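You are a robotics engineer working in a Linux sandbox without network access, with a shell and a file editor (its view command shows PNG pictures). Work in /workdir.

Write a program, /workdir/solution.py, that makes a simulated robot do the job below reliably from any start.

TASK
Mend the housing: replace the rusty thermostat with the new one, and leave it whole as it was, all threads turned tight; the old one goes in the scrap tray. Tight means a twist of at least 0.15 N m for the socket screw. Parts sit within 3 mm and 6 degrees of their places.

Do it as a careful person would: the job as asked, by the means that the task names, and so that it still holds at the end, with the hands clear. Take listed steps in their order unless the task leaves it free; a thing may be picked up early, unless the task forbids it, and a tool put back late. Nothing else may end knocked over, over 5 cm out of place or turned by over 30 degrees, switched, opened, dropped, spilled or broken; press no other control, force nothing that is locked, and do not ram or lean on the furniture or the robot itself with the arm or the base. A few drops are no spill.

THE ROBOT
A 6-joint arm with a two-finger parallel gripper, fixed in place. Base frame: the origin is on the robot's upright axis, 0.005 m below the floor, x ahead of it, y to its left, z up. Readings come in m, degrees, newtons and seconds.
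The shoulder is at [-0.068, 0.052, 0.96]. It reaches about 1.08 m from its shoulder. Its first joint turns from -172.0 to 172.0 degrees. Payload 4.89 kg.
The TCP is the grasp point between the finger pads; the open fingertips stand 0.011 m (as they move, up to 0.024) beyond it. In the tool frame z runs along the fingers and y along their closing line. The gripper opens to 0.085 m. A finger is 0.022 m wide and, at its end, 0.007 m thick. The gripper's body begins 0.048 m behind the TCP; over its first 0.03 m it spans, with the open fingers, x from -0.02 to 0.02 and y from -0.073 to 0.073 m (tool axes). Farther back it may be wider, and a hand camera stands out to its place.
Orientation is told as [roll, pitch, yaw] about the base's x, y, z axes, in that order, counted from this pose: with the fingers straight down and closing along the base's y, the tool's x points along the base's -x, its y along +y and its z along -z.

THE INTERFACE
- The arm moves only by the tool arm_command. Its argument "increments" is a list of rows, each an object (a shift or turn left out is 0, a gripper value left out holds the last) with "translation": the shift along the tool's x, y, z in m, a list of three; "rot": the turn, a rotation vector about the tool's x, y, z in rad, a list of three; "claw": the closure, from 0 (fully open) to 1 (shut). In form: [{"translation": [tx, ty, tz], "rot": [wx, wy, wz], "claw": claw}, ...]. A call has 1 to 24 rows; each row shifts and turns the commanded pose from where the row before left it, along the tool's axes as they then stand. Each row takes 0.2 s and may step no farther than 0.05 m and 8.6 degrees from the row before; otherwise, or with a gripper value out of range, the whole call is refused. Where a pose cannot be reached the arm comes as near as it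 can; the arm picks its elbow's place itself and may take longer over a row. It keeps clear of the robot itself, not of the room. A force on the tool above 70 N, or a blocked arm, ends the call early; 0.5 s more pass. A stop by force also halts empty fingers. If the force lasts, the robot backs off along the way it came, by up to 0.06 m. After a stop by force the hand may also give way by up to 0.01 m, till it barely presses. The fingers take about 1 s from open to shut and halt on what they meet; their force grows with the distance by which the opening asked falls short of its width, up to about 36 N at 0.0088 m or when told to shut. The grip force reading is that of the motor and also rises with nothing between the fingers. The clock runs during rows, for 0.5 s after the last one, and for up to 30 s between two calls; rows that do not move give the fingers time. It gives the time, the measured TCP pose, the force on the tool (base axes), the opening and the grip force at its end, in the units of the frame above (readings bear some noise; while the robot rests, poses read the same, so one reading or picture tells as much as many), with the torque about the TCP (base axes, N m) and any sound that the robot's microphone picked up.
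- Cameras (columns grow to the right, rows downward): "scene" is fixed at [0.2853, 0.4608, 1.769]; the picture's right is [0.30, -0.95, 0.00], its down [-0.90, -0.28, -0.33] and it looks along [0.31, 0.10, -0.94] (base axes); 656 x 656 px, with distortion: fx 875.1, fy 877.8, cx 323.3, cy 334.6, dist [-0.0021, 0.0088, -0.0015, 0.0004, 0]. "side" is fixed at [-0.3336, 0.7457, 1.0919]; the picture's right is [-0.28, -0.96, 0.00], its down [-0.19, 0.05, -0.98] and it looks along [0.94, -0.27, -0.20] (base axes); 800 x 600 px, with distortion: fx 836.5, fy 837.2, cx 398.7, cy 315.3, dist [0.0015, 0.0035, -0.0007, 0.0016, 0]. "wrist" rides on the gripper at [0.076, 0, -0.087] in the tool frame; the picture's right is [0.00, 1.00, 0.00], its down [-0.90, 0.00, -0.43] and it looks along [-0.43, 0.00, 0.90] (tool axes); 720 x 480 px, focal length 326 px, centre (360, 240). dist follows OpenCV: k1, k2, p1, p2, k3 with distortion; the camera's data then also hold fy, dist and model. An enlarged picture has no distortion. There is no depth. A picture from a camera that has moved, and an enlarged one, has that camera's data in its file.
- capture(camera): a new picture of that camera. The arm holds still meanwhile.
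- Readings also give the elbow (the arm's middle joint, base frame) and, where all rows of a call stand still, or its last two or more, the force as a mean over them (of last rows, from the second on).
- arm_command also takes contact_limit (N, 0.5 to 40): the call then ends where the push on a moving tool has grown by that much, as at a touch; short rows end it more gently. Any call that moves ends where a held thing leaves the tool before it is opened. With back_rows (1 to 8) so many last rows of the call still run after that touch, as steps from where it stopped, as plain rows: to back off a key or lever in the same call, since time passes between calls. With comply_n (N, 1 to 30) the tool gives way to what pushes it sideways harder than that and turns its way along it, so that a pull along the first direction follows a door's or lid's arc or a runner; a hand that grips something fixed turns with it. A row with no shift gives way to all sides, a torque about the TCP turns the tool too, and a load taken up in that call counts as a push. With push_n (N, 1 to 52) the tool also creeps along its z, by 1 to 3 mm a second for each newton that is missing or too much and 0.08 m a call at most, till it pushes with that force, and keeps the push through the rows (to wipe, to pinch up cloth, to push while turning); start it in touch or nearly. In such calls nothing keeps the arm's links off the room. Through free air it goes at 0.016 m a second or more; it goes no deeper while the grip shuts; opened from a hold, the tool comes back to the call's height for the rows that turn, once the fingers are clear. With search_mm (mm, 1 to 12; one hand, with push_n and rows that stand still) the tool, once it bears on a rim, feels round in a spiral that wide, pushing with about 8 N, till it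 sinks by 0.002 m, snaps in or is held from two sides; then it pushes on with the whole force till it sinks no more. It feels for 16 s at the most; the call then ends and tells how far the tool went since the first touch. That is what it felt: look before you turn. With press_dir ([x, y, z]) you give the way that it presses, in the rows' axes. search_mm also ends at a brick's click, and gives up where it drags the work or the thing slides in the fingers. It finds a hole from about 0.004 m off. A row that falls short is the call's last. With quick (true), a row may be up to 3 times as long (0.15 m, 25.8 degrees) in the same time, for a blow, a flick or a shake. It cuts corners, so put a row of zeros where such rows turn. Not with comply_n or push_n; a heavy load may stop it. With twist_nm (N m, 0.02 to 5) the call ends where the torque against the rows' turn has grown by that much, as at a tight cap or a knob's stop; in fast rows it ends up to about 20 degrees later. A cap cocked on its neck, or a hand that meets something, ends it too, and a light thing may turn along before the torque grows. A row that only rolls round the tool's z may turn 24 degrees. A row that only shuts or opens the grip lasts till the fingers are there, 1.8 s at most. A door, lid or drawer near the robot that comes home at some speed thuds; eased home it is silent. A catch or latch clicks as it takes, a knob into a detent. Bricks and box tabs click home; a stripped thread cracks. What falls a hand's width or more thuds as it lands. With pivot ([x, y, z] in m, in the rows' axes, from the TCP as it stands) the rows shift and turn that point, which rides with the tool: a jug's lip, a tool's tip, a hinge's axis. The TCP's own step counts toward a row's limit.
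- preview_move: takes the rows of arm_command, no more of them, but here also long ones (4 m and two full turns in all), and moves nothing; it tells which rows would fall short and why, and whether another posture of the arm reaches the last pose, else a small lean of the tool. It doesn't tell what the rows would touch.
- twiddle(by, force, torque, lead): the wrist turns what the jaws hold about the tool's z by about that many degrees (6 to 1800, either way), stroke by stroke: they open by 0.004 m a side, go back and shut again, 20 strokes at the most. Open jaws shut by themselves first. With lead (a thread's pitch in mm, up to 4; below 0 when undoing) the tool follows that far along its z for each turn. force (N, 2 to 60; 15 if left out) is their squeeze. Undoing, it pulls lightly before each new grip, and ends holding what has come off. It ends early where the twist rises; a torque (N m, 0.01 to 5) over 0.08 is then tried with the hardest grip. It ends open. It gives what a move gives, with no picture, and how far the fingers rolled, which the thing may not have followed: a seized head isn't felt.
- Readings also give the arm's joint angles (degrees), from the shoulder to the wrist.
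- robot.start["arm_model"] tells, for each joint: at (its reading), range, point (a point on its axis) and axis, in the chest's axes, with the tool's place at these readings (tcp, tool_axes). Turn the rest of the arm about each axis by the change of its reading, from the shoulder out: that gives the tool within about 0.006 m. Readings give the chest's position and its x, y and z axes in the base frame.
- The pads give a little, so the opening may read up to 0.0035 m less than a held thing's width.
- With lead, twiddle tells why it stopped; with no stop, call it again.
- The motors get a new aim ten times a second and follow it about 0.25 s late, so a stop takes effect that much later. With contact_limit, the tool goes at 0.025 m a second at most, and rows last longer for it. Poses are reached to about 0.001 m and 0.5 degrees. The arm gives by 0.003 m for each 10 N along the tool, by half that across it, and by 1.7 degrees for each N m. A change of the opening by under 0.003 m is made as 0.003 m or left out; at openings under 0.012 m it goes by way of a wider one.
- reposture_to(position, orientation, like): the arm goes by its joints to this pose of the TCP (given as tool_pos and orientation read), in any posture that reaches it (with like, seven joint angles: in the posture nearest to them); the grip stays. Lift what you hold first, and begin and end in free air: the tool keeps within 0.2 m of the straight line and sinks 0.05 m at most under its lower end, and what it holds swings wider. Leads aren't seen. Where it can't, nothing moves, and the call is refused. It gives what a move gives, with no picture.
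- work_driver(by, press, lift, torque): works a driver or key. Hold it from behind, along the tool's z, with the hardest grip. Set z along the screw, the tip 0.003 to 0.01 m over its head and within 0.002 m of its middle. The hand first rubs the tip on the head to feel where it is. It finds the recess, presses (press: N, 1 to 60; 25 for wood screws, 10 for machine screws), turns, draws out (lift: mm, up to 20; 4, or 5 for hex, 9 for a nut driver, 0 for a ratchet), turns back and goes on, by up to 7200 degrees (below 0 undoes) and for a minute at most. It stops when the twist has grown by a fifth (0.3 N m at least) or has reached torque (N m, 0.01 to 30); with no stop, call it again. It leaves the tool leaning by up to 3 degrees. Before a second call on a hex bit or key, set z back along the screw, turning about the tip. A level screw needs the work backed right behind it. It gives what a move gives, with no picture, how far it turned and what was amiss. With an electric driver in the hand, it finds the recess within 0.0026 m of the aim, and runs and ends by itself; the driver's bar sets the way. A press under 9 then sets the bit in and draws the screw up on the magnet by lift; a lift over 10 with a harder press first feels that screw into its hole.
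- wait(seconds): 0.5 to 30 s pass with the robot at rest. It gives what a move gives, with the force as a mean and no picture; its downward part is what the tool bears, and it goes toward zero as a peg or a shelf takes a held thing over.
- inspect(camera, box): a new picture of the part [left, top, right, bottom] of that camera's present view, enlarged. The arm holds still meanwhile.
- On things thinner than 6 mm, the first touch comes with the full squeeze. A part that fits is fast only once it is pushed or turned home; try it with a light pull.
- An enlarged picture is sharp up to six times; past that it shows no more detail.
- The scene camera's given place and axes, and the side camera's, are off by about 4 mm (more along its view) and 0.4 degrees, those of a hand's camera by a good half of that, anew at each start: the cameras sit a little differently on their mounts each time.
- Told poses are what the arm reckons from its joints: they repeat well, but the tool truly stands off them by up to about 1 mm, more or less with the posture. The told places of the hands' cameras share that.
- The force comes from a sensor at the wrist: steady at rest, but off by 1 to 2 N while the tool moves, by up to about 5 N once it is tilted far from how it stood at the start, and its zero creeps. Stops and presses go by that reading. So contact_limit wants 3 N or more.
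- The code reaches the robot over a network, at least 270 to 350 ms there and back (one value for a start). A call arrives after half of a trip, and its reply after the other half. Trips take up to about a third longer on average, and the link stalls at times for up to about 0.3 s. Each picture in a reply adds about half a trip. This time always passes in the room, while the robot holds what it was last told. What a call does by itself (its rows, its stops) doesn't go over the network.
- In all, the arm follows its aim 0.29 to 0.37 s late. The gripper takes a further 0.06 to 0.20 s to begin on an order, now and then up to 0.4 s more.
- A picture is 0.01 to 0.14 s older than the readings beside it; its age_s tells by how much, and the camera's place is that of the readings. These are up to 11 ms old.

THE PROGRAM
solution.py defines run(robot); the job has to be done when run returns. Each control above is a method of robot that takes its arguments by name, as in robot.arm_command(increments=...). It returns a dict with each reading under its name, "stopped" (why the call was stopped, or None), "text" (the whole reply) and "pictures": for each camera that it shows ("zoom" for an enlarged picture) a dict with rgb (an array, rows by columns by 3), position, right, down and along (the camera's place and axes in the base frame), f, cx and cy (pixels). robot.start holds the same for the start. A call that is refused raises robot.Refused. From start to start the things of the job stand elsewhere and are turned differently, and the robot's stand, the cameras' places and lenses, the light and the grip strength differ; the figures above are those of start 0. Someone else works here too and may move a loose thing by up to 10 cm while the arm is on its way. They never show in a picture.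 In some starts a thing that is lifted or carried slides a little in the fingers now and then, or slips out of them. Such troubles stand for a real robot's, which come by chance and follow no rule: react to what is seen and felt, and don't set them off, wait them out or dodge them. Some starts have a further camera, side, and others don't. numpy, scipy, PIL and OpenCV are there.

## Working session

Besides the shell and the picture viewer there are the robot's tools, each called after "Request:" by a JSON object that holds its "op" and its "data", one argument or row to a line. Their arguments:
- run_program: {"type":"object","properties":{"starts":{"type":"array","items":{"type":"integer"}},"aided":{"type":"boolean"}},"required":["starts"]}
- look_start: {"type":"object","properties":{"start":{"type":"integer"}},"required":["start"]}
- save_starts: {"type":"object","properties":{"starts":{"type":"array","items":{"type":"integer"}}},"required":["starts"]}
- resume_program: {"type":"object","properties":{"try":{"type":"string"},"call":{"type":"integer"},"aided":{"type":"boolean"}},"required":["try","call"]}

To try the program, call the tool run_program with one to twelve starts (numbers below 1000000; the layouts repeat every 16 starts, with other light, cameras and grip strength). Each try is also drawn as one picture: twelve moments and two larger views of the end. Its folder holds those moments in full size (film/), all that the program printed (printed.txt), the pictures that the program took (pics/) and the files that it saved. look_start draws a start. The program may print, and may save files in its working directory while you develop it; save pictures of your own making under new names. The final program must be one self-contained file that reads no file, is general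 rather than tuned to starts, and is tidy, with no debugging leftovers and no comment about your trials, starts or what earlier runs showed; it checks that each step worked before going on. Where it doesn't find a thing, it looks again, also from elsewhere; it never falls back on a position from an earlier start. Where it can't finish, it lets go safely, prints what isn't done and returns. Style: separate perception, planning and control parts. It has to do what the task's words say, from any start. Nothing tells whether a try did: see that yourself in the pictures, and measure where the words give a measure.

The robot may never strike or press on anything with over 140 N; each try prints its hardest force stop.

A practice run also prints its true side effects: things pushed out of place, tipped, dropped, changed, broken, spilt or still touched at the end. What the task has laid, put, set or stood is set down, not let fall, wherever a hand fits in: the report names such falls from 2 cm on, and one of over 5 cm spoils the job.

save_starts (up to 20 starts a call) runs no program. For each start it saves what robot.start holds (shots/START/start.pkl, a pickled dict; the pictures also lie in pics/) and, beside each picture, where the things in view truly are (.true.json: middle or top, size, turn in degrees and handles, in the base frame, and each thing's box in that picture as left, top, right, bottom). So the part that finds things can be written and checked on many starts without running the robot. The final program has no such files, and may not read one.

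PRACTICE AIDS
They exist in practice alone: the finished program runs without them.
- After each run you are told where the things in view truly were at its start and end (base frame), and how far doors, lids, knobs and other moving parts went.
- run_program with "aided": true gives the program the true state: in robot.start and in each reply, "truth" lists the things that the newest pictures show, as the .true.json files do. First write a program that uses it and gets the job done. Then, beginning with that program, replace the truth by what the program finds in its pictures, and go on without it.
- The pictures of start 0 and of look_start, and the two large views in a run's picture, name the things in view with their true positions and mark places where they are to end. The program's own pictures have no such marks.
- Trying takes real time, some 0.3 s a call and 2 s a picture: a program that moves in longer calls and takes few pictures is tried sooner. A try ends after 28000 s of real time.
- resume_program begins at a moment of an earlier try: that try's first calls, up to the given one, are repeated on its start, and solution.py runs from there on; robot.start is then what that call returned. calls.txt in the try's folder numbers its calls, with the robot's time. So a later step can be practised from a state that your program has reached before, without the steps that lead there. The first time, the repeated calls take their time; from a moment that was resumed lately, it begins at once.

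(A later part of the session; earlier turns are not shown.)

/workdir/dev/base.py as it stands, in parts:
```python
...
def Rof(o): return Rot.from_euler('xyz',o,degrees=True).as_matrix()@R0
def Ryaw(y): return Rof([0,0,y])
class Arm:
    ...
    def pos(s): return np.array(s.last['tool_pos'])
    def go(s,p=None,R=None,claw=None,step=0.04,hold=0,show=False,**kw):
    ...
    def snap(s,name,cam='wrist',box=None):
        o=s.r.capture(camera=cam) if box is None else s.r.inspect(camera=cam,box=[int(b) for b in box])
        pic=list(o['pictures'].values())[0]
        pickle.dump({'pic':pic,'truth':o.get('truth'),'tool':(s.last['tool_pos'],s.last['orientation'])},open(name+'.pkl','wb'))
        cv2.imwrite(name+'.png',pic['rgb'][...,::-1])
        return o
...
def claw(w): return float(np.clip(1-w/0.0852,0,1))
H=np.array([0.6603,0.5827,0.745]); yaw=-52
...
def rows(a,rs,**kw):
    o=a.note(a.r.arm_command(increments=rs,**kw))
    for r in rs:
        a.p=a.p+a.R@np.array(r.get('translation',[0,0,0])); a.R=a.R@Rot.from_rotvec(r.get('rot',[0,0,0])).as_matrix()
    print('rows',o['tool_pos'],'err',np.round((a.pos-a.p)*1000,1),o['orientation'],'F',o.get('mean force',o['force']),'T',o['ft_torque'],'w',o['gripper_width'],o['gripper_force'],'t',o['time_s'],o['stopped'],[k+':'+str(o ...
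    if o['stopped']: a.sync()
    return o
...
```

View /workdir/pics/a.png

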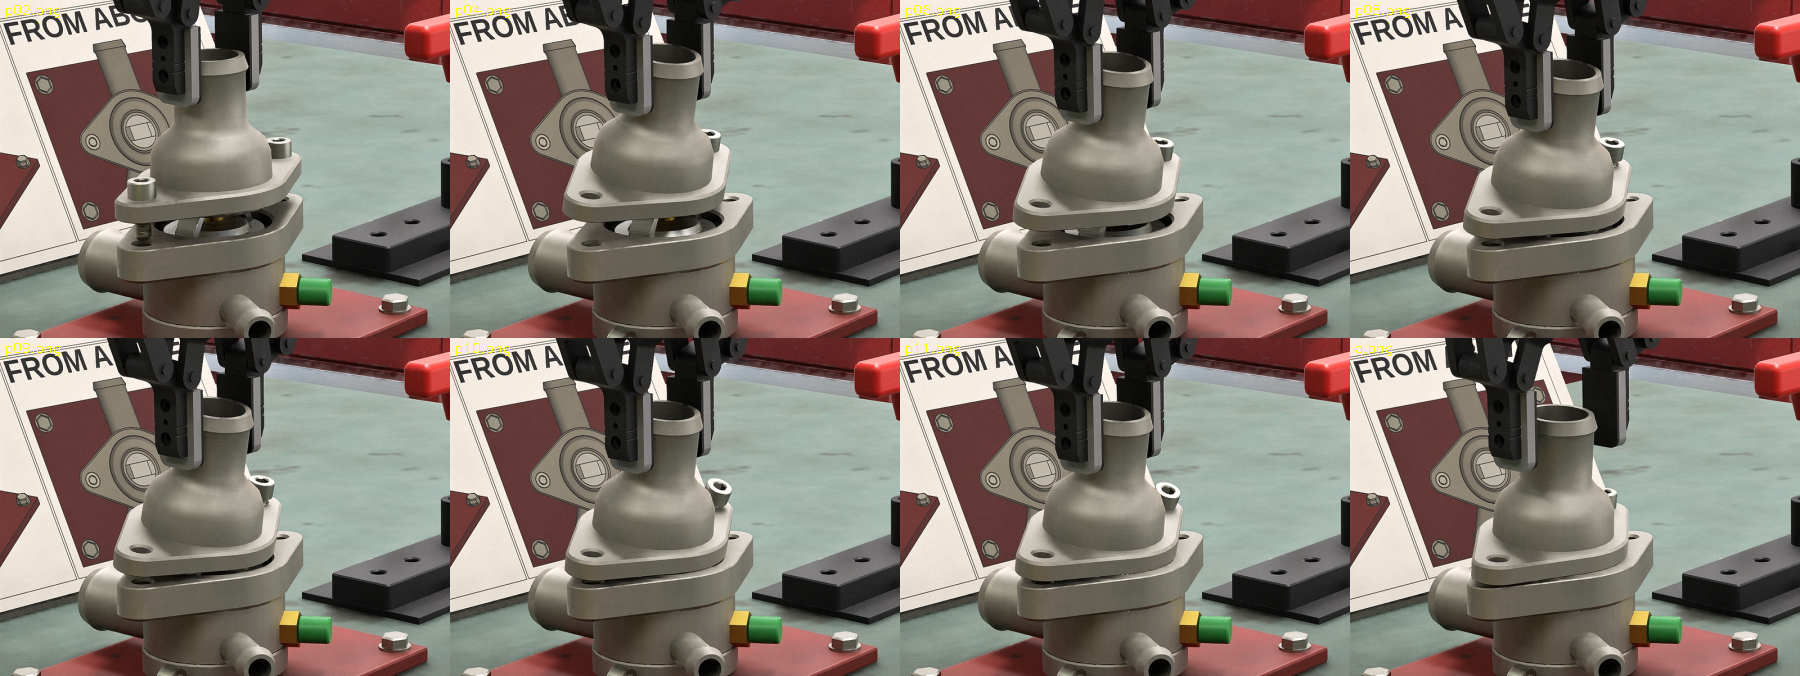

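```bash
cd /workdir
cat dev/base.py > solution.py; cat >> solution.py <<'E'
def box_for(a,pts,pad=6):
    R=Rof(a.last['orientation']); c=a.pos+R@np.array([0.0766,-0.001,-0.0868])
    Rc=R@np.array([[0,1,0],[-0.9026,0,-0.4303],[-0.4303,0,0.9026]]).T
    q=(np.array(pts)-c)@Rc; uv=q[:,:2]/q[:,2:]*326.5+[360,240]
    lo=np.maximum(uv.min(0)-pad,0); hi=np.minimum(uv.max(0)+pad,[720,480])
    return [*lo,*hi]
def run(robot):
    a=Arm(robot)
    T={t['name']:t for t in robot.start['truth']}
    print(robot.start['arm_model']['point'][0], list(robot.start['pictures']))
    o=T['water outlet']; yaw=o['yaw']; H=np.array([*o['centre'][:2],T['new thermostat']['foot_top_z'][0]])
    ex=np.array([np.cos(np.radians(yaw)),np.sin(np.radians(yaw)),0]);ey=np.array([-ex[1],ex[0],0])
    L=lambda x,y,z:H+x*ex+y*ey+z*ez
    a.go(L(0,-0.08,0.26),Ryaw(yaw+90)); a.snap('ov')
    plate=[L(x,y,0.005) for x in(-.09,.09) for y in(-.07,.07)]+[L(x,y,0.13) for x in(-.02,.02) for y in(-.02,.02)]
    stand=[L(x,y,z) for x in(.13,.25) for y in(-.025,.055) for z in (0,.02)]
    a.go(L(0,0,0.18)); a.snap('h90',box=box_for(a,plate))
    a.go(L(-0.04,0,0.17),Ryaw(yaw+180)); a.snap('h180',box=box_for(a,plate))
    a.go(L(0.12,0.014,0.17),Ryaw(yaw+180)); a.snap('s180',box=box_for(a,stand))
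    a.go(L(0.16,0.014,0.17),Ryaw(yaw+90)); a.snap('s90',box=box_for(a,stand)); a.snap('s90f')
    a.go(L(0.22,0.014,0.17),Ryaw(yaw)); a.snap('s0',box=box_for(a,stand)); a.snap('s0f')
    a.go(L(0.04,0,0.17),Ryaw(yaw)); a.snap('h0',box=box_for(a,plate))
    a.go(L(0.0,0,0.17),Ryaw(yaw),claw=1,hold=4)
    a.go(L(-0.048,0,0.17))
    a.go(L(-0.048,0,0.112)); a.snap('c0',box=[250,150,470,297])
    a.go(L(-0.048,0,0.098),step=0.001,contact_limit=4)
    print('TOUCH',a.pos[2]-H[2])
    a.go(L(-0.048,0,0.112),claw=claw(0.02),hold=3)
    a.go(L(-0.048,0,0.0965),step=0.003)
    rows(a,[{'claw':1},Z,Z]); print('GRIP',a.last['gripper_force'])
    rows(a,[{'claw':claw(0.02)},Z,Z])
    a.go(L(-0.048,0,0.18))
    o=a.snap('sc','scene')
    n=[t for t in o['truth'] if t['name']=='new thermostat']
    n=n[0] if n else T['new thermostat']
    N=np.array([*n['centre'][:2],H[2]])
    th=[N+[x,y,z] for x in(-.035,.035) for y in (-.035,.035) for z in (.03,.057)]
    a.go(N+ez*0.18,Ryaw(yaw+90),claw=claw(0.04))
    a.go(N+ez*0.12); a.snap('n0',box=box_for(a,th))
    a.go(N+ez*0.17); a.snap('n1',box=box_for(a,th)); a.snap('n1f')
    a.go(N+ez*0.17+ex*0.07,Ryaw(yaw)); a.snap('n2',box=box_for(a,th))
E
```

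```text
(no output)
```

Request:
{"op": "run_program", "data": {
  "starts": [0,17,18,19,20,21,22,23,25,26,29,30],
  "aided": true
}}

```text
start 0: the program ran to its end; ended at 58 s after 35 calls; force stops 0; side effects: none; picture: runs/012_start0/film.png
truly, at the start (base frame, m): new thermostat middle [0.675, 0.446, 0.773], turned -41.0 degrees; water outlet middle [0.66, 0.583, 0.839], turned -52.0 degrees; socket screw middle [0.631, 0.62, 0.81], turned -52.0 degrees; socket screw middle [0.69, 0.545, 0.81], turned -52.0 degrees; rusty thermostat middle [0.66, 0.583, 0.797], turned -52.0 degrees; scrap top [0.498, 0.706, 0.749], turned -34.0 degrees
truly, at the end (base frame, m): new thermostat middle [0.675, 0.446, 0.773], turned -41.0 degrees; water outlet middle [0.66, 0.583, 0.839], turned -52.0 degrees; socket screw middle [0.631, 0.62, 0.81], turned -52.0 degrees; socket screw middle [0.69, 0.545, 0.81], turned -52.0 degrees; rusty thermostat middle [0.66, 0.583, 0.797], turned -52.0 degrees; scrap top [0.498, 0.706, 0.749], turned -34.0 degrees; hex key middle [0.807, 0.419, 0.818], turned -52.0 degrees; leaflet middle [0.86, 0.737, 0.878], turned -58.0 degrees; scrap tray middle [0.498, 0.706, 0.762], turned -34.0 degrees
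852 0.1 t 13.3 None []
go [0.7695 0.4655 0.915 ] err [-0.3 -0.7 -1. ] [0.0, -0.1, 37.9] F [-0.4, 0.6, 0.8] T [-0.09, -0.04, 0.0] w 0.0852 0.1 t 18.1 None []
go [0.8065 0.4183 0.915 ] err [-0.2 -0.2 -0.8] [-0.1, 0.0, -52.2] F [-0.2, 0.5, 0.5] T [-0.1, -0.02, -0.01] w 0.0852 0.0 t 22.8 None []
go [0.6846 0.5515 0.915 ] err [-0.2 -0.6 -1.1] [-0.1, -0.1, -52.0] F [-0.4, -0.1, 0.4] T [0.01, -0.06, 0.01] w 0.0852 0.0 t 26.3 None []
go [0.66  0.583 0.915] err [-0.2 -0.4 -0.8] [-0.1, -0.1, -52.0] F [0.6, -0.4, 0.7] T [0.05, 0.06, 0.0] w 0.0 29.1 t 28.9 None []
go [0.6304 0.6208 0.915 ] err [ 0.1 -0.6 -1.5] [-0.2, -0.2, -52.0] F [0.4, 0.0, 0.1] T [-0.01, 0.05, 0.01] w 0.0 28.7 t 30.3 None []
go [0.6304 0.6208 0.857 ] err [-0.  -0.8 -0.1] [-0.2, -0.1, -52.0] F [0.0, 0.2, 0.2] T [-0.05, 0.0, 0.01] w 0.0 28.9 t 31.6 None []
go [0.6304 0.6208 0.843 ] err [ 0.2 -0.3  4.5] [-0.1, -0.1, -52.0] F [0.8, -0.1, 1.4] T [0.0, 0.11, 0.03] w 0.0 25.8 t 35.8 stopped in row 13: the force on the tool changed by as much as was asked; the commanded pose now lies on the row's line, as far along as the tool got []
stopped in row 13: the force on the tool changed by as much as was asked; the commanded pose now lies on the row's line, as far along as the tool got
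TOUCH 0.10250000000000004
go [0.6304 0.6208 0.857 ] err [ 0.2 -0.4  0. ] [-0.1, -0.1, -52.0] F [-0.1, 0.4, 0.0] T [-0.07, -0.01, 0.0] w 0.0199 0.1 t 37.6 None []
go [0.6304 0.6208 0.8415] err [ 0.5 -0.2  0.2] [-0.2, -0.1, -52.0] F [-0.4, -0.2, 0.4] T [0.0, -0.05, 0.01] w 0.0199 0.0 t 39.8 None []
rows [0.6307, 0.6205, 0.8418] err [ 0.3 -0.3  0.3] [-0.2, -0.1, -52.0] F [-1.08, -0.93, 0.94] T [0.0, 0.0, 0.02] w 0.0132 35.8 t 41.8 None []
GRIP 35.8
rows [0.6305, 0.6207, 0.8408] err [ 0.1 -0.1 -0.7] [-0.2, -0.1, -52.0] F [-0.24, -0.01, 1.05] T [-0.05, 0.0, 0.02] w 0.0199 0.2 t 43.6 None []
go [0.6304 0.6208 0.925 ] err [ 0.2 -0.4 -0.8] [-0.2, -0.1, -52.0] F [0.2, -0.3, 0.7] T [0.04, 0.01, -0.01] w 0.0199 0.1 t 45.2 None []
go [0.675 0.446 0.925] err [-0.5 -0.6 -0.1] [0.3, -0.2, 38.0] F [-0.3, 0.2, 1.5] T [-0.07, -0.02, 0.0] w 0.04 0.1 t 49.3 None []
go [0.675 0.446 0.865] err [-0.2  0.  -0.5] [0.2, -0.1, 37.9] F [0.4, -0.4, 0.8] T [0.02, 0.06, 0.01] w 0.04 0.0 t 50.7 None []
go [0.675 0.446 0.915] err [-0.6 -0.1  0.1] [0.2, -0.2, 37.9] F [-0.3, 0.0, 0.0] T [-0.02, -0.04, -0.01] w 0.04 0.0 t 52.7 None []
go [0.7181 0.3908 0.915 ] err [ 0.2 -0.  -0.4] [0.2, 0.1, -52.3] F [-0.1, 0.4, 0.1] T [-0.09, -0.01, 0.0] w 0.04 0.1 t 57.4 None []

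start 17: the program ran to its end; ended at 55 s after 35 calls; force stops 0; side effects: none; picture: runs/012_start17/film.png
truly, at the start (base frame, m): new thermostat middle [0.528, 0.585, 0.765], turned 42.0 degrees; water outlet middle [0.669, 0.618, 0.83], turned -52.0 degrees; socket screw middle [0.639, 0.656, 0.801], turned -52.0 degrees; socket screw middle [0.698, 0.58, 0.801], turned -52.0 degrees; scrap top [0.479, 0.72, 0.74], turned -69.0 degrees
truly, at the end (base frame, m): new thermostat middle [0.528, 0.585, 0.765], turned 42.0 degrees; water outlet middle [0.669, 0.618, 0.83], turned -52.0 degrees; socket screw middle [0.639, 0.656, 0.801], turned -52.0 degrees; socket screw middle [0.698, 0.58, 0.801], turned -52.0 degrees; scrap top [0.479, 0.72, 0.74], turned -69.0 degrees; hex key middle [0.816, 0.455, 0.809], turned -52.0 degrees; scrap tray middle [0.479, 0.72, 0.754], turned -69.0 degrees; leaflet middle [0.813, 0.837, 0.869], turned -65.0 degrees
w 0.0852 0.1 t 12.5 None []
go [0.7785 0.5005 0.906 ] err [ 0.3 -0.9  1.3] [-0.1, 0.2, 37.8] F [0.0, 0.4, -0.1] T [-0.07, -0.01, 0.01] w 0.0852 0.1 t 16.4 None []
go [0.8155 0.4533 0.906 ] err [-0.1 -1.3  1. ] [-0.3, -0.2, -52.1] F [-0.2, 0.1, 0.0] T [-0.02, -0.01, 0.0] w 0.0852 0.0 t 20.9 None []
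go [0.6936 0.5865 0.906 ] err [ 0.3 -0.6  1.3] [-0.2, -0.3, -52.1] F [0.1, -0.2, -0.1] T [0.03, 0.03, 0.01] w 0.0852 0.2 t 23.9 None []
go [0.669 0.618 0.906] err [ 0.2 -1.3  0.4] [-0.2, 0.1, -52.1] F [0.2, 0.3, 0.4] T [-0.05, 0.03, 0.01] w 0.0 17.5 t 26.4 None []
go [0.6394 0.6558 0.906 ] err [-0.3 -0.9  0.1] [-0.2, 0.0, -52.1] F [0.3, 0.3, -0.1] T [-0.01, 0.04, 0.0] w 0.0 31.5 t 27.7 None []
go [0.6394 0.6558 0.848 ] err [ 0.3 -1.   0.3] [-0.1, 0.0, -52.1] F [0.0, 0.5, -0.5] T [-0.08, -0.01, 0.02] w 0.0 31.4 t 29.1 None []
go [0.6394 0.6558 0.834 ] err [ 0.1 -1.2  5.6] [0.0, -0.1, -52.1] F [0.1, 0.3, 0.3] T [-0.03, 0.0, 0.03] w 0.0 29.5 t 33.3 stopped in row 14: the force on the tool changed by as much as was asked; the commanded pose now lies on the row's line, as far along as the tool got []
stopped in row 14: the force on the tool changed by as much as was asked; the commanded pose now lies on the row's line, as far along as the tool got
TOUCH 0.10360000000000003
go [0.6394 0.6558 0.848 ] err [ 0.5  0.2 -0.8] [0.0, -0.1, -52.1] F [0.1, 0.6, 0.0] T [-0.07, 0.02, -0.01] w 0.0199 0.0 t 35.1 None []
go [0.6394 0.6558 0.8325] err [ 0.6  0.2 -0.8] [0.0, -0.1, -52.1] F [-0.3, 0.2, 0.0] T [-0.02, -0.03, 0.04] w 0.0199 0.2 t 37.3 None []
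rows [0.6398, 0.6558, 0.8317] err [ 0.4 -0.  -0.8] [0.0, 0.0, -52.1] F [-0.76, -0.2, 0.52] T [0.0, -0.06, 0.04] w 0.0132 39.2 t 39.2 None []
GRIP 39.2
rows [0.6399, 0.6559, 0.8319] err [ 0.5  0.1 -0.6] [0.0, 0.0, -52.1] F [-0.3, 0.08, 0.21] T [-0.08, -0.02, 0.01] w 0.0199 0.1 t 41.0 None []
go [0.6394 0.6558 0.916 ] err [ 0.3  0.3 -0.5] [0.0, 0.0, -52.1] F [-0.2, -0.2, -0.3] T [0.03, -0.03, 0.01] w 0.0199 0.0 t 42.6 None []
go [0.528 0.585 0.916] err [ 0.1  0.3 -0.1] [0.2, -0.2, 38.1] F [0.3, 0.6, -0.3] T [-0.09, 0.05, 0.02] w 0.04 0.1 t 46.7 None []
go [0.528 0.585 0.856] err [ 0.7  0.3 -0.6] [0.2, -0.1, 37.9] F [-0.1, 0.1, 0.4] T [0.0, -0.01, 0.02] w 0.04 0.0 t 48.0 None []
go [0.528 0.585 0.906] err [ 0.3  0.1 -0.2] [0.2, -0.1, 37.9] F [-0.2, 0.4, 0.0] T [-0.05, -0.02, 0.01] w 0.04 0.0 t 50.0 None []
go [0.5711 0.5298 0.906 ] err [ 0.2  0.3 -0.7] [-0.1, 0.1, -51.9] F [0.0, -0.1, -0.3] T [-0.01, 0.0, 0.0] w 0.04 0.1 t 54.5 None []

start 18: the program ran to its end; ended at 53 s after 35 calls; force stops 0; side effects: none; picture: runs/012_start18/film.png
truly, at the start (base frame, m): new thermostat middle [0.395, 0.596, 0.774], turned 148.0 degrees; water outlet middle [0.476, 0.677, 0.84], turned -40.0 degrees; socket screw middle [0.439, 0.708, 0.811], turned -40.0 degrees; socket screw middle [0.513, 0.646, 0.811], turned -40.0 degrees; scrap top [0.287, 0.831, 0.75], turned -26.0 degrees; hex key middle [0.654, 0.548, 0.819], turned -40.0 degrees
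truly, at the end (base frame, m): new thermostat middle [0.395, 0.596, 0.774], turned 148.0 degrees; water outlet middle [0.476, 0.677, 0.84], turned -40.0 degrees; socket screw middle [0.439, 0.708, 0.811], turned -40.0 degrees; socket screw middle [0.513, 0.646, 0.811], turned -40.0 degrees; scrap top [0.287, 0.831, 0.75], turned -26.0 degrees; hex key middle [0.654, 0.548, 0.819], turned -40.0 degrees; scrap tray middle [0.287, 0.831, 0.763], turned -26.0 degrees; leaflet middle [0.622, 0.901, 0.878], turned -50.0 degrees
1, -0.01] w 0.0851 0.1 t 10.7 None []
go [0.6076 0.5849 0.916 ] err [0.2 0.6 0.1] [0.0, -0.1, 49.9] F [0.0, -0.2, -0.6] T [0.02, 0.0, -0.01] w 0.0851 0.0 t 14.6 None []
go [0.6535 0.5463 0.916 ] err [ 0.6  0.5 -0.2] [0.1, 0.0, -40.0] F [0.1, 0.2, -0.1] T [-0.04, 0.03, -0.01] w 0.0851 0.0 t 18.9 None []
go [0.5066 0.6513 0.916 ] err [0.3 0.5 0.3] [0.1, -0.1, -39.9] F [0.1, 0.0, 0.0] T [0.01, 0.02, -0.01] w 0.0851 0.0 t 21.9 None []
go [0.476 0.677 0.916] err [-0.2  0.3  0.5] [0.0, -0.1, -40.0] F [0.1, 0.1, -0.5] T [-0.02, 0.01, 0.0] w 0.0 21.0 t 24.5 None []
go [0.4392 0.7079 0.916 ] err [-0.2  0.3  0.8] [0.0, -0.2, -40.0] F [0.2, -0.9, -0.3] T [0.13, 0.03, -0.01] w 0.0 20.6 t 25.9 None []
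go [0.4392 0.7079 0.858 ] err [0.2 0.2 0.6] [0.0, -0.1, -40.0] F [0.4, -0.1, 0.4] T [0.02, 0.06, 0.01] w 0.0 20.4 t 27.2 None []
go [0.4392 0.7079 0.844 ] err [-0.2  0.2  5. ] [0.0, -0.1, -40.0] F [0.4, -0.2, 0.3] T [0.01, 0.06, 0.01] w 0.0 19.5 t 31.6 stopped in row 15: the force on the tool changed by as much as was asked; the commanded pose now lies on the row's line, as far along as the tool got []
stopped in row 15: the force on the tool changed by as much as was asked; the commanded pose now lies on the row's line, as far along as the tool got
TOUCH 0.10299999999999998
go [0.4392 0.7079 0.858 ] err [ 0.8 -0.2 -0.5] [0.0, -0.1, -40.0] F [-0.1, -0.4, -0.5] T [0.05, -0.02, -0.02] w 0.02 0.1 t 33.3 None []
go [0.4392 0.7079 0.8425] err [ 0.6 -0.2 -0.1] [0.0, -0.1, -40.0] F [0.1, -0.3, -0.1] T [0.03, 0.01, 0.0] w 0.02 0.1 t 35.5 None []
rows [0.4394, 0.7073, 0.8425] err [ 0.2 -0.6  0. ] [-0.1, -0.1, -40.0] F [-1.08, -2.03, 0.36] T [0.02, 0.14, -0.01] w 0.0132 29.3 t 37.4 None []
GRIP 29.3
rows [0.4399, 0.7082, 0.8423] err [ 0.7  0.3 -0.2] [-0.1, -0.1, -40.0] F [-0.14, -0.68, -0.35] T [0.03, 0.05, -0.01] w 0.02 0.1 t 39.1 None []
go [0.4392 0.7079 0.926 ] err [ 0.6 -0.4 -0.2] [-0.1, -0.1, -40.0] F [0.2, 0.1, -0.1] T [-0.01, 0.02, -0.02] w 0.02 0.0 t 40.7 None []
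go [0.395 0.596 0.926] err [ 0.3 -0.7 -0.9] [0.2, -0.1, 50.2] F [0.6, -0.4, -0.3] T [0.05, 0.1, -0.01] w 0.04 0.1 t 44.6 None []
go [0.395 0.596 0.866] err [ 0.6 -0.5 -0.3] [0.2, -0.1, 50.2] F [0.7, 0.2, 0.1] T [-0.03, 0.1, 0.01] w 0.04 0.1 t 45.9 None []
go [0.395 0.596 0.916] err [ 0.8 -0.3 -0.3] [0.2, -0.2, 50.2] F [0.3, -0.2, -0.3] T [0.02, 0.04, -0.02] w 0.04 0.0 t 47.8 None []
go [0.4486 0.551  0.916 ] err [ 0.7 -0.4 -0.4] [0.1, 0.1, -39.9] F [0.3, -0.1, 0.0] T [-0.01, 0.04, -0.01] w 0.04 0.1 t 52.2 None []

start 19: the program ran to its end; ended at 54 s after 35 calls; force stops 0; side effects: none; picture: runs/012_start19/film.png
truly, at the start (base frame, m): new thermostat middle [0.545, 0.538, 0.767], turned -20.0 degrees; water outlet middle [0.561, 0.647, 0.832], turned -46.0 degrees; socket screw middle [0.528, 0.681, 0.803], turned -46.0 degrees; socket screw middle [0.594, 0.612, 0.803], turned -46.0 degrees; rusty thermostat middle [0.561, 0.647, 0.791], turned -46.0 degrees; scrap top [0.387, 0.727, 0.742], turned -24.0 degrees; scrap tray middle [0.387, 0.727, 0.756], turned -24.0 degrees
truly, at the end (base frame, m): new thermostat middle [0.545, 0.538, 0.767], turned -20.0 degrees; water outlet middle [0.561, 0.647, 0.832], turned -46.0 degrees; socket screw middle [0.528, 0.681, 0.803], turned -46.0 degrees; socket screw middle [0.594, 0.612, 0.803], turned -46.0 degrees; rusty thermostat middle [0.561, 0.647, 0.791], turned -46.0 degrees; scrap top [0.387, 0.727, 0.742], turned -24.0 degrees; hex key middle [0.724, 0.5, 0.811], turned -46.0 degrees; scrap tray middle [0.387, 0.727, 0.756], turned -24.0 degrees; leaflet middle [0.65, 0.892, 0.871], turned -63.0 degrees
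.08, -0.09, -0.01] w 0.0852 0.0 t 10.5 None []
go [0.6822 0.5416 0.908 ] err [0.4 0.1 0.8] [0.1, 0.0, 44.0] F [-0.2, 0.3, 0.3] T [-0.05, -0.04, 0.0] w 0.0852 0.1 t 14.3 None []
go [0.7239 0.4985 0.908 ] err [0.  0.8 0.7] [0.1, 0.1, -46.2] F [-0.2, 0.1, 0.5] T [-0.03, -0.03, 0.01] w 0.0852 0.0 t 18.8 None []
go [0.5888 0.6182 0.908 ] err [-0.2  0.7  0.9] [0.1, 0.0, -46.0] F [0.0, -0.5, -0.6] T [0.08, -0.01, 0.0] w 0.0852 0.2 t 21.8 None []
go [0.561 0.647 0.908] err [-0.5  0.3  0.5] [0.0, -0.2, -46.1] F [0.0, -0.3, 0.0] T [0.04, -0.01, 0.0] w 0.0 25.9 t 24.2 None []
go [0.5277 0.6815 0.908 ] err [-0.1  0.7  0.4] [0.0, -0.1, -46.1] F [0.6, -1.1, -0.2] T [0.17, 0.07, 0.0] w 0.0 26.3 t 26.4 None []
go [0.5277 0.6815 0.85  ] err [0.1 0.7 1.3] [0.1, -0.2, -46.1] F [0.0, -0.2, -0.2] T [0.03, -0.01, 0.01] w 0.0 25.4 t 28.6 None []
go [0.5277 0.6815 0.836 ] err [0.1 0.9 5.2] [0.0, -0.1, -46.1] F [0.0, -0.1, 0.5] T [0.01, 0.0, 0.0] w 0.0 26.4 t 32.9 stopped in row 15: the force on the tool changed by as much as was asked; the commanded pose now lies on the row's line, as far along as the tool got []
stopped in row 15: the force on the tool changed by as much as was asked; the commanded pose now lies on the row's line, as far along as the tool got
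TOUCH 0.10319999999999996
go [0.5277 0.6815 0.85  ] err [ 0.1 -0.4 -0.2] [0.0, -0.1, -46.1] F [0.0, -0.4, -0.3] T [0.05, 0.0, 0.0] w 0.0199 0.0 t 34.7 None []
go [0.5277 0.6815 0.8345] err [ 0.4 -0.2  0.2] [0.0, -0.1, -46.1] F [-0.4, -0.4, -0.3] T [0.05, -0.06, 0.01] w 0.0199 0.1 t 36.8 None []
rows [0.5283, 0.6815, 0.8349] err [ 0.6 -0.   0.4] [0.1, -0.1, -46.1] F [0.48, 0.62, -0.16] T [-0.03, 0.03, 0.01] w 0.0132 36.2 t 38.7 None []
GRIP 36.2
rows [0.5281, 0.6814, 0.8345] err [ 0.4 -0.1  0. ] [0.1, -0.1, -46.1] F [0.52, 0.12, 0.51] T [0.04, 0.07, 0.02] w 0.0199 0.0 t 40.5 None []
go [0.5277 0.6815 0.918 ] err [-0.3 -0.6 -0.2] [0.1, -0.1, -46.1] F [-0.1, -0.4, -0.4] T [0.05, -0.02, 0.0] w 0.0199 0.0 t 42.0 None []
go [0.545 0.538 0.918] err [ 0.7 -0.8 -1. ] [0.3, -0.3, 44.2] F [0.5, 0.3, -0.5] T [-0.05, 0.07, 0.0] w 0.04 0.1 t 45.8 None []
go [0.545 0.538 0.858] err [ 0.5 -0.6 -0.6] [0.2, -0.2, 44.1] F [0.3, 0.0, -0.5] T [0.0, 0.04, 0.01] w 0.04 0.0 t 47.2 None []
go [0.545 0.538 0.908] err [ 0.1 -0.7 -1.2] [0.2, -0.2, 44.1] F [0.0, -0.4, -0.2] T [0.07, -0.01, -0.01] w 0.04 0.1 t 49.0 None []
go [0.5936 0.4876 0.908 ] err [ 0.7 -0.  -0.8] [0.1, 0.2, -46.2] F [0.5, -0.6, -0.1] T [0.07, 0.06, 0.01] w 0.04 0.1 t 53.4 None []

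start 20: the program ran to its end; ended at 56 s after 35 calls; force stops 0; side effects: none; picture: runs/012_start20/film.png
truly, at the start (base frame, m): new thermostat middle [0.495, 0.503, 0.769], turned 59.0 degrees; water outlet middle [0.533, 0.608, 0.835], turned -46.0 degrees; socket screw middle [0.5, 0.643, 0.806], turned -46.0 degrees; socket screw middle [0.566, 0.573, 0.806], turned -46.0 degrees; scrap top [0.339, 0.745, 0.745], turned -79.0 degrees; hex key middle [0.695, 0.46, 0.814], turned -46.0 degrees
truly, at the end (base frame, m): new thermostat middle [0.495, 0.503, 0.769], turned 59.0 degrees; water outlet middle [0.533, 0.608, 0.835], turned -46.0 degrees; socket screw middle [0.5, 0.643, 0.806], turned -46.0 degrees; socket screw middle [0.566, 0.573, 0.806], turned -46.0 degrees; scrap top [0.339, 0.745, 0.745], turned -79.0 degrees; hex key middle [0.695, 0.46, 0.814], turned -46.0 degrees; scrap tray middle [0.339, 0.745, 0.758], turned -79.0 degrees; leaflet middle [0.634, 0.88, 0.873], turned -33.0 degrees
0.0, -0.06, -0.01] w 0.0851 0.0 t 11.6 None []
go [0.6542 0.5026 0.911 ] err [ 0.4 -0.1 -0.3] [0.1, -0.1, 43.9] F [0.1, 0.0, 0.1] T [-0.01, 0.04, -0.01] w 0.0851 0.0 t 15.6 None []
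go [0.6959 0.4595 0.911 ] err [ 0.2 -0.5 -0.2] [0.2, -0.1, -46.1] F [-0.1, -0.1, -0.2] T [0.01, 0.0, 0.0] w 0.0851 0.1 t 20.1 None []
go [0.5608 0.5792 0.911 ] err [ 0.1  0.1 -0.3] [0.2, -0.2, -46.0] F [0.3, -0.3, 0.0] T [0.06, 0.07, 0.02] w 0.0851 0.1 t 23.3 None []
go [0.533 0.608 0.911] err [ 0.  -0.1  0. ] [0.1, -0.2, -46.0] F [0.4, -0.6, -0.1] T [0.12, 0.06, 0.0] w 0.0 18.6 t 25.9 None []
go [0.4997 0.6425 0.911 ] err [ 0.4  0.1 -0.6] [0.1, -0.2, -46.0] F [0.8, 0.0, 0.2] T [0.02, 0.14, 0.01] w 0.0 18.8 t 27.3 None []
go [0.4997 0.6425 0.853 ] err [ 0.3  0.2 -0.4] [0.1, -0.2, -46.0] F [0.6, -0.3, 0.3] T [0.04, 0.1, 0.01] w 0.0 18.7 t 28.8 None []
go [0.4997 0.6425 0.839 ] err [0.3 0.2 4.4] [0.1, -0.2, -46.0] F [0.4, -0.2, 1.0] T [0.06, 0.03, -0.01] w 0.0 15.2 t 33.1 stopped in row 15: the force on the tool changed by as much as was asked; the commanded pose now lies on the row's line, as far along as the tool got []
stopped in row 15: the force on the tool changed by as much as was asked; the commanded pose now lies on the row's line, as far along as the tool got
TOUCH 0.10240000000000005
go [0.4997 0.6425 0.853 ] err [-0.1 -0.1  0.2] [0.1, -0.2, -46.0] F [0.5, -0.6, 0.0] T [0.06, 0.08, 0.0] w 0.02 0.0 t 34.9 None []
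go [0.4997 0.6425 0.8375] err [-0.2 -0.1 -0.3] [0.2, -0.2, -46.0] F [0.4, -0.3, 0.1] T [0.03, 0.06, 0.01] w 0.02 0.0 t 37.2 None []
rows [0.4999, 0.6428, 0.8373] err [ 0.2  0.3 -0.2] [0.3, -0.2, -46.0] F [1.74, 1.14, 0.08] T [0.09, 0.12, 0.01] w 0.0132 24.9 t 39.2 None []
GRIP 24.9
rows [0.4995, 0.6424, 0.8375] err [-0.2 -0.1  0. ] [0.0, -0.1, -46.0] F [0.65, 0.16, 0.14] T [0.02, 0.05, 0.01] w 0.0205 0.0 t 41.1 None []
go [0.4997 0.6425 0.921 ] err [ 0.  -0.1 -0.4] [0.0, -0.1, -46.0] F [0.3, -0.7, -0.3] T [0.12, 0.06, -0.01] w 0.0205 0.1 t 42.7 None []
go [0.495 0.503 0.921] err [ 0.3 -0.5  0.3] [0.2, 0.0, 43.9] F [0.5, 0.5, 0.5] T [-0.08, 0.06, 0.0] w 0.0405 0.1 t 46.9 None []
go [0.495 0.503 0.861] err [-0.3 -0.5 -0.5] [0.2, 0.0, 43.9] F [0.6, -0.2, 0.4] T [0.03, 0.09, 0.0] w 0.0405 0.1 t 48.3 None []
go [0.495 0.503 0.911] err [-0.2 -0.6  0. ] [0.2, 0.0, 43.9] F [0.4, -0.7, -0.2] T [0.1, 0.06, 0.0] w 0.0405 0.1 t 50.2 None []
go [0.5436 0.4526 0.911 ] err [-0.  -0.5 -0.2] [0.1, 0.4, -46.1] F [0.7, -0.2, -0.3] T [0.02, 0.12, -0.01] w 0.0405 0.0 t 54.8 None []

start 21: the program ran to its end; ended at 56 s after 35 calls; force stops 0; side effects: none; picture: runs/012_start21/film.png
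truly, at the start (base frame, m): new thermostat middle [0.553, 0.583, 0.775], turned -50.0 degrees; water outlet middle [0.62, 0.647, 0.841], turned -47.0 degrees; socket screw middle [0.587, 0.682, 0.812], turned -47.0 degrees; socket screw middle [0.652, 0.612, 0.812], turned -47.0 degrees; rusty thermostat middle [0.62, 0.647, 0.799], turned -47.0 degrees; scrap top [0.535, 0.791, 0.751], turned -38.0 degrees
truly, at the end (base frame, m): new thermostat middle [0.553, 0.583, 0.775], turned -50.0 degrees; water outlet middle [0.62, 0.647, 0.841], turned -47.0 degrees; socket screw middle [0.587, 0.682, 0.812], turned -47.0 degrees; socket screw middle [0.652, 0.612, 0.812], turned -47.0 degrees; rusty thermostat middle [0.62, 0.647, 0.799], turned -47.0 degrees; scrap top [0.535, 0.791, 0.751], turned -38.0 degrees; hex key middle [0.779, 0.496, 0.82], turned -47.0 degrees; scrap tray middle [0.535, 0.791, 0.764], turned -38.0 degrees; leaflet middle [0.864, 0.797, 0.879], turned -60.0 degrees
 0.4] T [-0.08, -0.02, 0.0] w 0.0851 0.1 t 11.8 None []
go [0.7394 0.5395 0.917 ] err [ 0.4 -0.7 -0.4] [0.0, 0.0, 42.8] F [-0.6, 0.7, 1.0] T [-0.11, -0.08, 0.01] w 0.0851 0.2 t 15.8 None []
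go [0.7803 0.4957 0.917 ] err [ 0.1 -0.3  0.1] [0.0, 0.1, -47.1] F [-0.9, 0.9, 0.7] T [-0.12, -0.12, 0.0] w 0.0851 0.0 t 20.4 None []
go [0.6473 0.6177 0.917 ] err [-0.2 -0.   0.1] [0.0, 0.0, -47.0] F [-1.6, 0.6, 0.3] T [-0.07, -0.22, 0.0] w 0.0851 0.0 t 23.5 None []
go [0.62  0.647 0.917] err [ 0.  -0.3  0.4] [-0.1, 0.0, -47.0] F [-0.3, -0.7, 0.2] T [0.11, -0.05, 0.0] w 0.0 31.0 t 26.1 None []
go [0.5873 0.6821 0.917 ] err [ 0.1 -0.2  0. ] [-0.1, 0.0, -47.0] F [-0.2, -0.5, 0.8] T [0.1, -0.03, 0.0] w 0.0 30.9 t 27.6 None []
go [0.5873 0.6821 0.859 ] err [ 0.2 -0.   0.3] [-0.1, 0.0, -47.0] F [-0.3, 0.2, 0.6] T [-0.02, -0.04, 0.01] w 0.0 30.6 t 29.1 None []
go [0.5873 0.6821 0.845 ] err [0.2 0.1 5.8] [0.0, 0.0, -47.0] F [0.3, 0.6, 0.8] T [-0.07, 0.01, 0.0] w 0.0 31.3 t 33.4 stopped in row 15: the force on the tool changed by as much as was asked; the commanded pose now lies on the row's line, as far along as the tool got []
stopped in row 15: the force on the tool changed by as much as was asked; the commanded pose now lies on the row's line, as far along as the tool got
TOUCH 0.1038
go [0.5873 0.6821 0.859 ] err [ 0.2 -0.  -0.2] [-0.1, 0.0, -47.0] F [0.3, 0.2, 0.6] T [-0.03, 0.05, 0.0] w 0.02 0.1 t 35.4 None []
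go [0.5873 0.6821 0.8435] err [ 0.2 -0.8 -0.4] [-0.1, 0.0, -47.0] F [-0.5, 0.1, 0.8] T [0.0, -0.08, 0.01] w 0.02 0.2 t 37.6 None []
rows [0.5876, 0.6815, 0.8433] err [ 0.3 -0.6 -0.2] [0.0, 0.0, -47.0] F [-0.19, 0.38, 1.03] T [0.01, -0.05, 0.01] w 0.0132 41.7 t 39.9 None []
GRIP 41.7
rows [0.5876, 0.6815, 0.8433] err [ 0.3 -0.6 -0.2] [0.0, 0.0, -47.0] F [-0.62, 0.11, 0.64] T [-0.01, -0.09, 0.01] w 0.02 0.1 t 41.7 None []
go [0.5873 0.6821 0.927 ] err [-0.5 -0.3 -0.5] [0.0, 0.0, -47.0] F [-0.3, 0.5, 0.0] T [-0.06, -0.04, -0.01] w 0.02 0.1 t 43.4 None []
go [0.553 0.583 0.927] err [-0.1 -0.3  0. ] [0.3, -0.1, 43.0] F [0.1, 0.4, 0.4] T [-0.06, 0.02, -0.01] w 0.04 0.1 t 47.4 None []
go [0.553 0.583 0.867] err [ 0.   0.1 -0.4] [0.3, -0.1, 42.9] F [-1.1, 0.2, 0.0] T [-0.03, -0.16, 0.01] w 0.04 0.0 t 48.8 None []
go [0.553 0.583 0.917] err [-0.4 -0.5 -0.3] [0.2, -0.1, 42.9] F [-1.1, 0.1, 0.2] T [-0.02, -0.16, -0.02] w 0.04 0.0 t 50.8 None []
go [0.6007 0.5318 0.917 ] err [-0.1 -0.5  0.1] [0.1, 0.2, -46.9] F [-1.2, 0.6, 0.0] T [-0.09, -0.17, 0.0] w 0.04 0.1 t 55.3 None []

start 22: the program ran to its end; ended at 53 s after 35 calls; force stops 0; side effects: none; picture: runs/012_start22/film.png
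truly, at the start (base frame, m): new thermostat middle [0.449, 0.563, 0.773], turned 110.0 degrees; water outlet middle [0.424, 0.729, 0.839], turned -42.0 degrees; socket screw middle [0.388, 0.761, 0.81], turned -42.0 degrees; socket screw middle [0.46, 0.697, 0.81], turned -42.0 degrees; rusty thermostat middle [0.424, 0.729, 0.797], turned -42.0 degrees; scrap top [0.262, 0.885, 0.749], turned -57.0 degrees
truly, at the end (base frame, m): new thermostat middle [0.449, 0.563, 0.773], turned 110.0 degrees; water outlet middle [0.424, 0.729, 0.839], turned -42.0 degrees; socket screw middle [0.388, 0.761, 0.81], turned -42.0 degrees; socket screw middle [0.46, 0.697, 0.81], turned -42.0 degrees; rusty thermostat middle [0.424, 0.729, 0.797], turned -42.0 degrees; scrap top [0.262, 0.885, 0.749], turned -57.0 degrees; hex key middle [0.597, 0.594, 0.818], turned -42.0 degrees
1 t 11.9 None []
go [0.5523 0.6323 0.915 ] err [ 0.7 -1.5  0.1] [0.1, -0.1, 47.7] F [-0.7, 0.2, 0.0] T [-0.04, -0.09, -0.02] w 0.0853 0.1 t 15.7 None []
go [0.5969 0.5922 0.915 ] err [ 0.8 -0.7  0.1] [0.1, 0.0, -42.1] F [-1.3, -1.0, 0.4] T [0.14, -0.19, 0.0] w 0.0853 0.0 t 20.0 None []
go [0.4537 0.7022 0.915 ] err [ 0.2 -0.8  0.4] [0.1, -0.2, -42.0] F [-0.8, -0.8, 0.2] T [0.14, -0.12, 0.0] w 0.0853 0.0 t 23.0 None []
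go [0.424 0.729 0.915] err [ 0.8 -0.5  0.3] [0.0, -0.1, -42.0] F [-0.6, 0.1, 0.3] T [-0.01, -0.09, 0.01] w 0.0 20.0 t 25.6 None []
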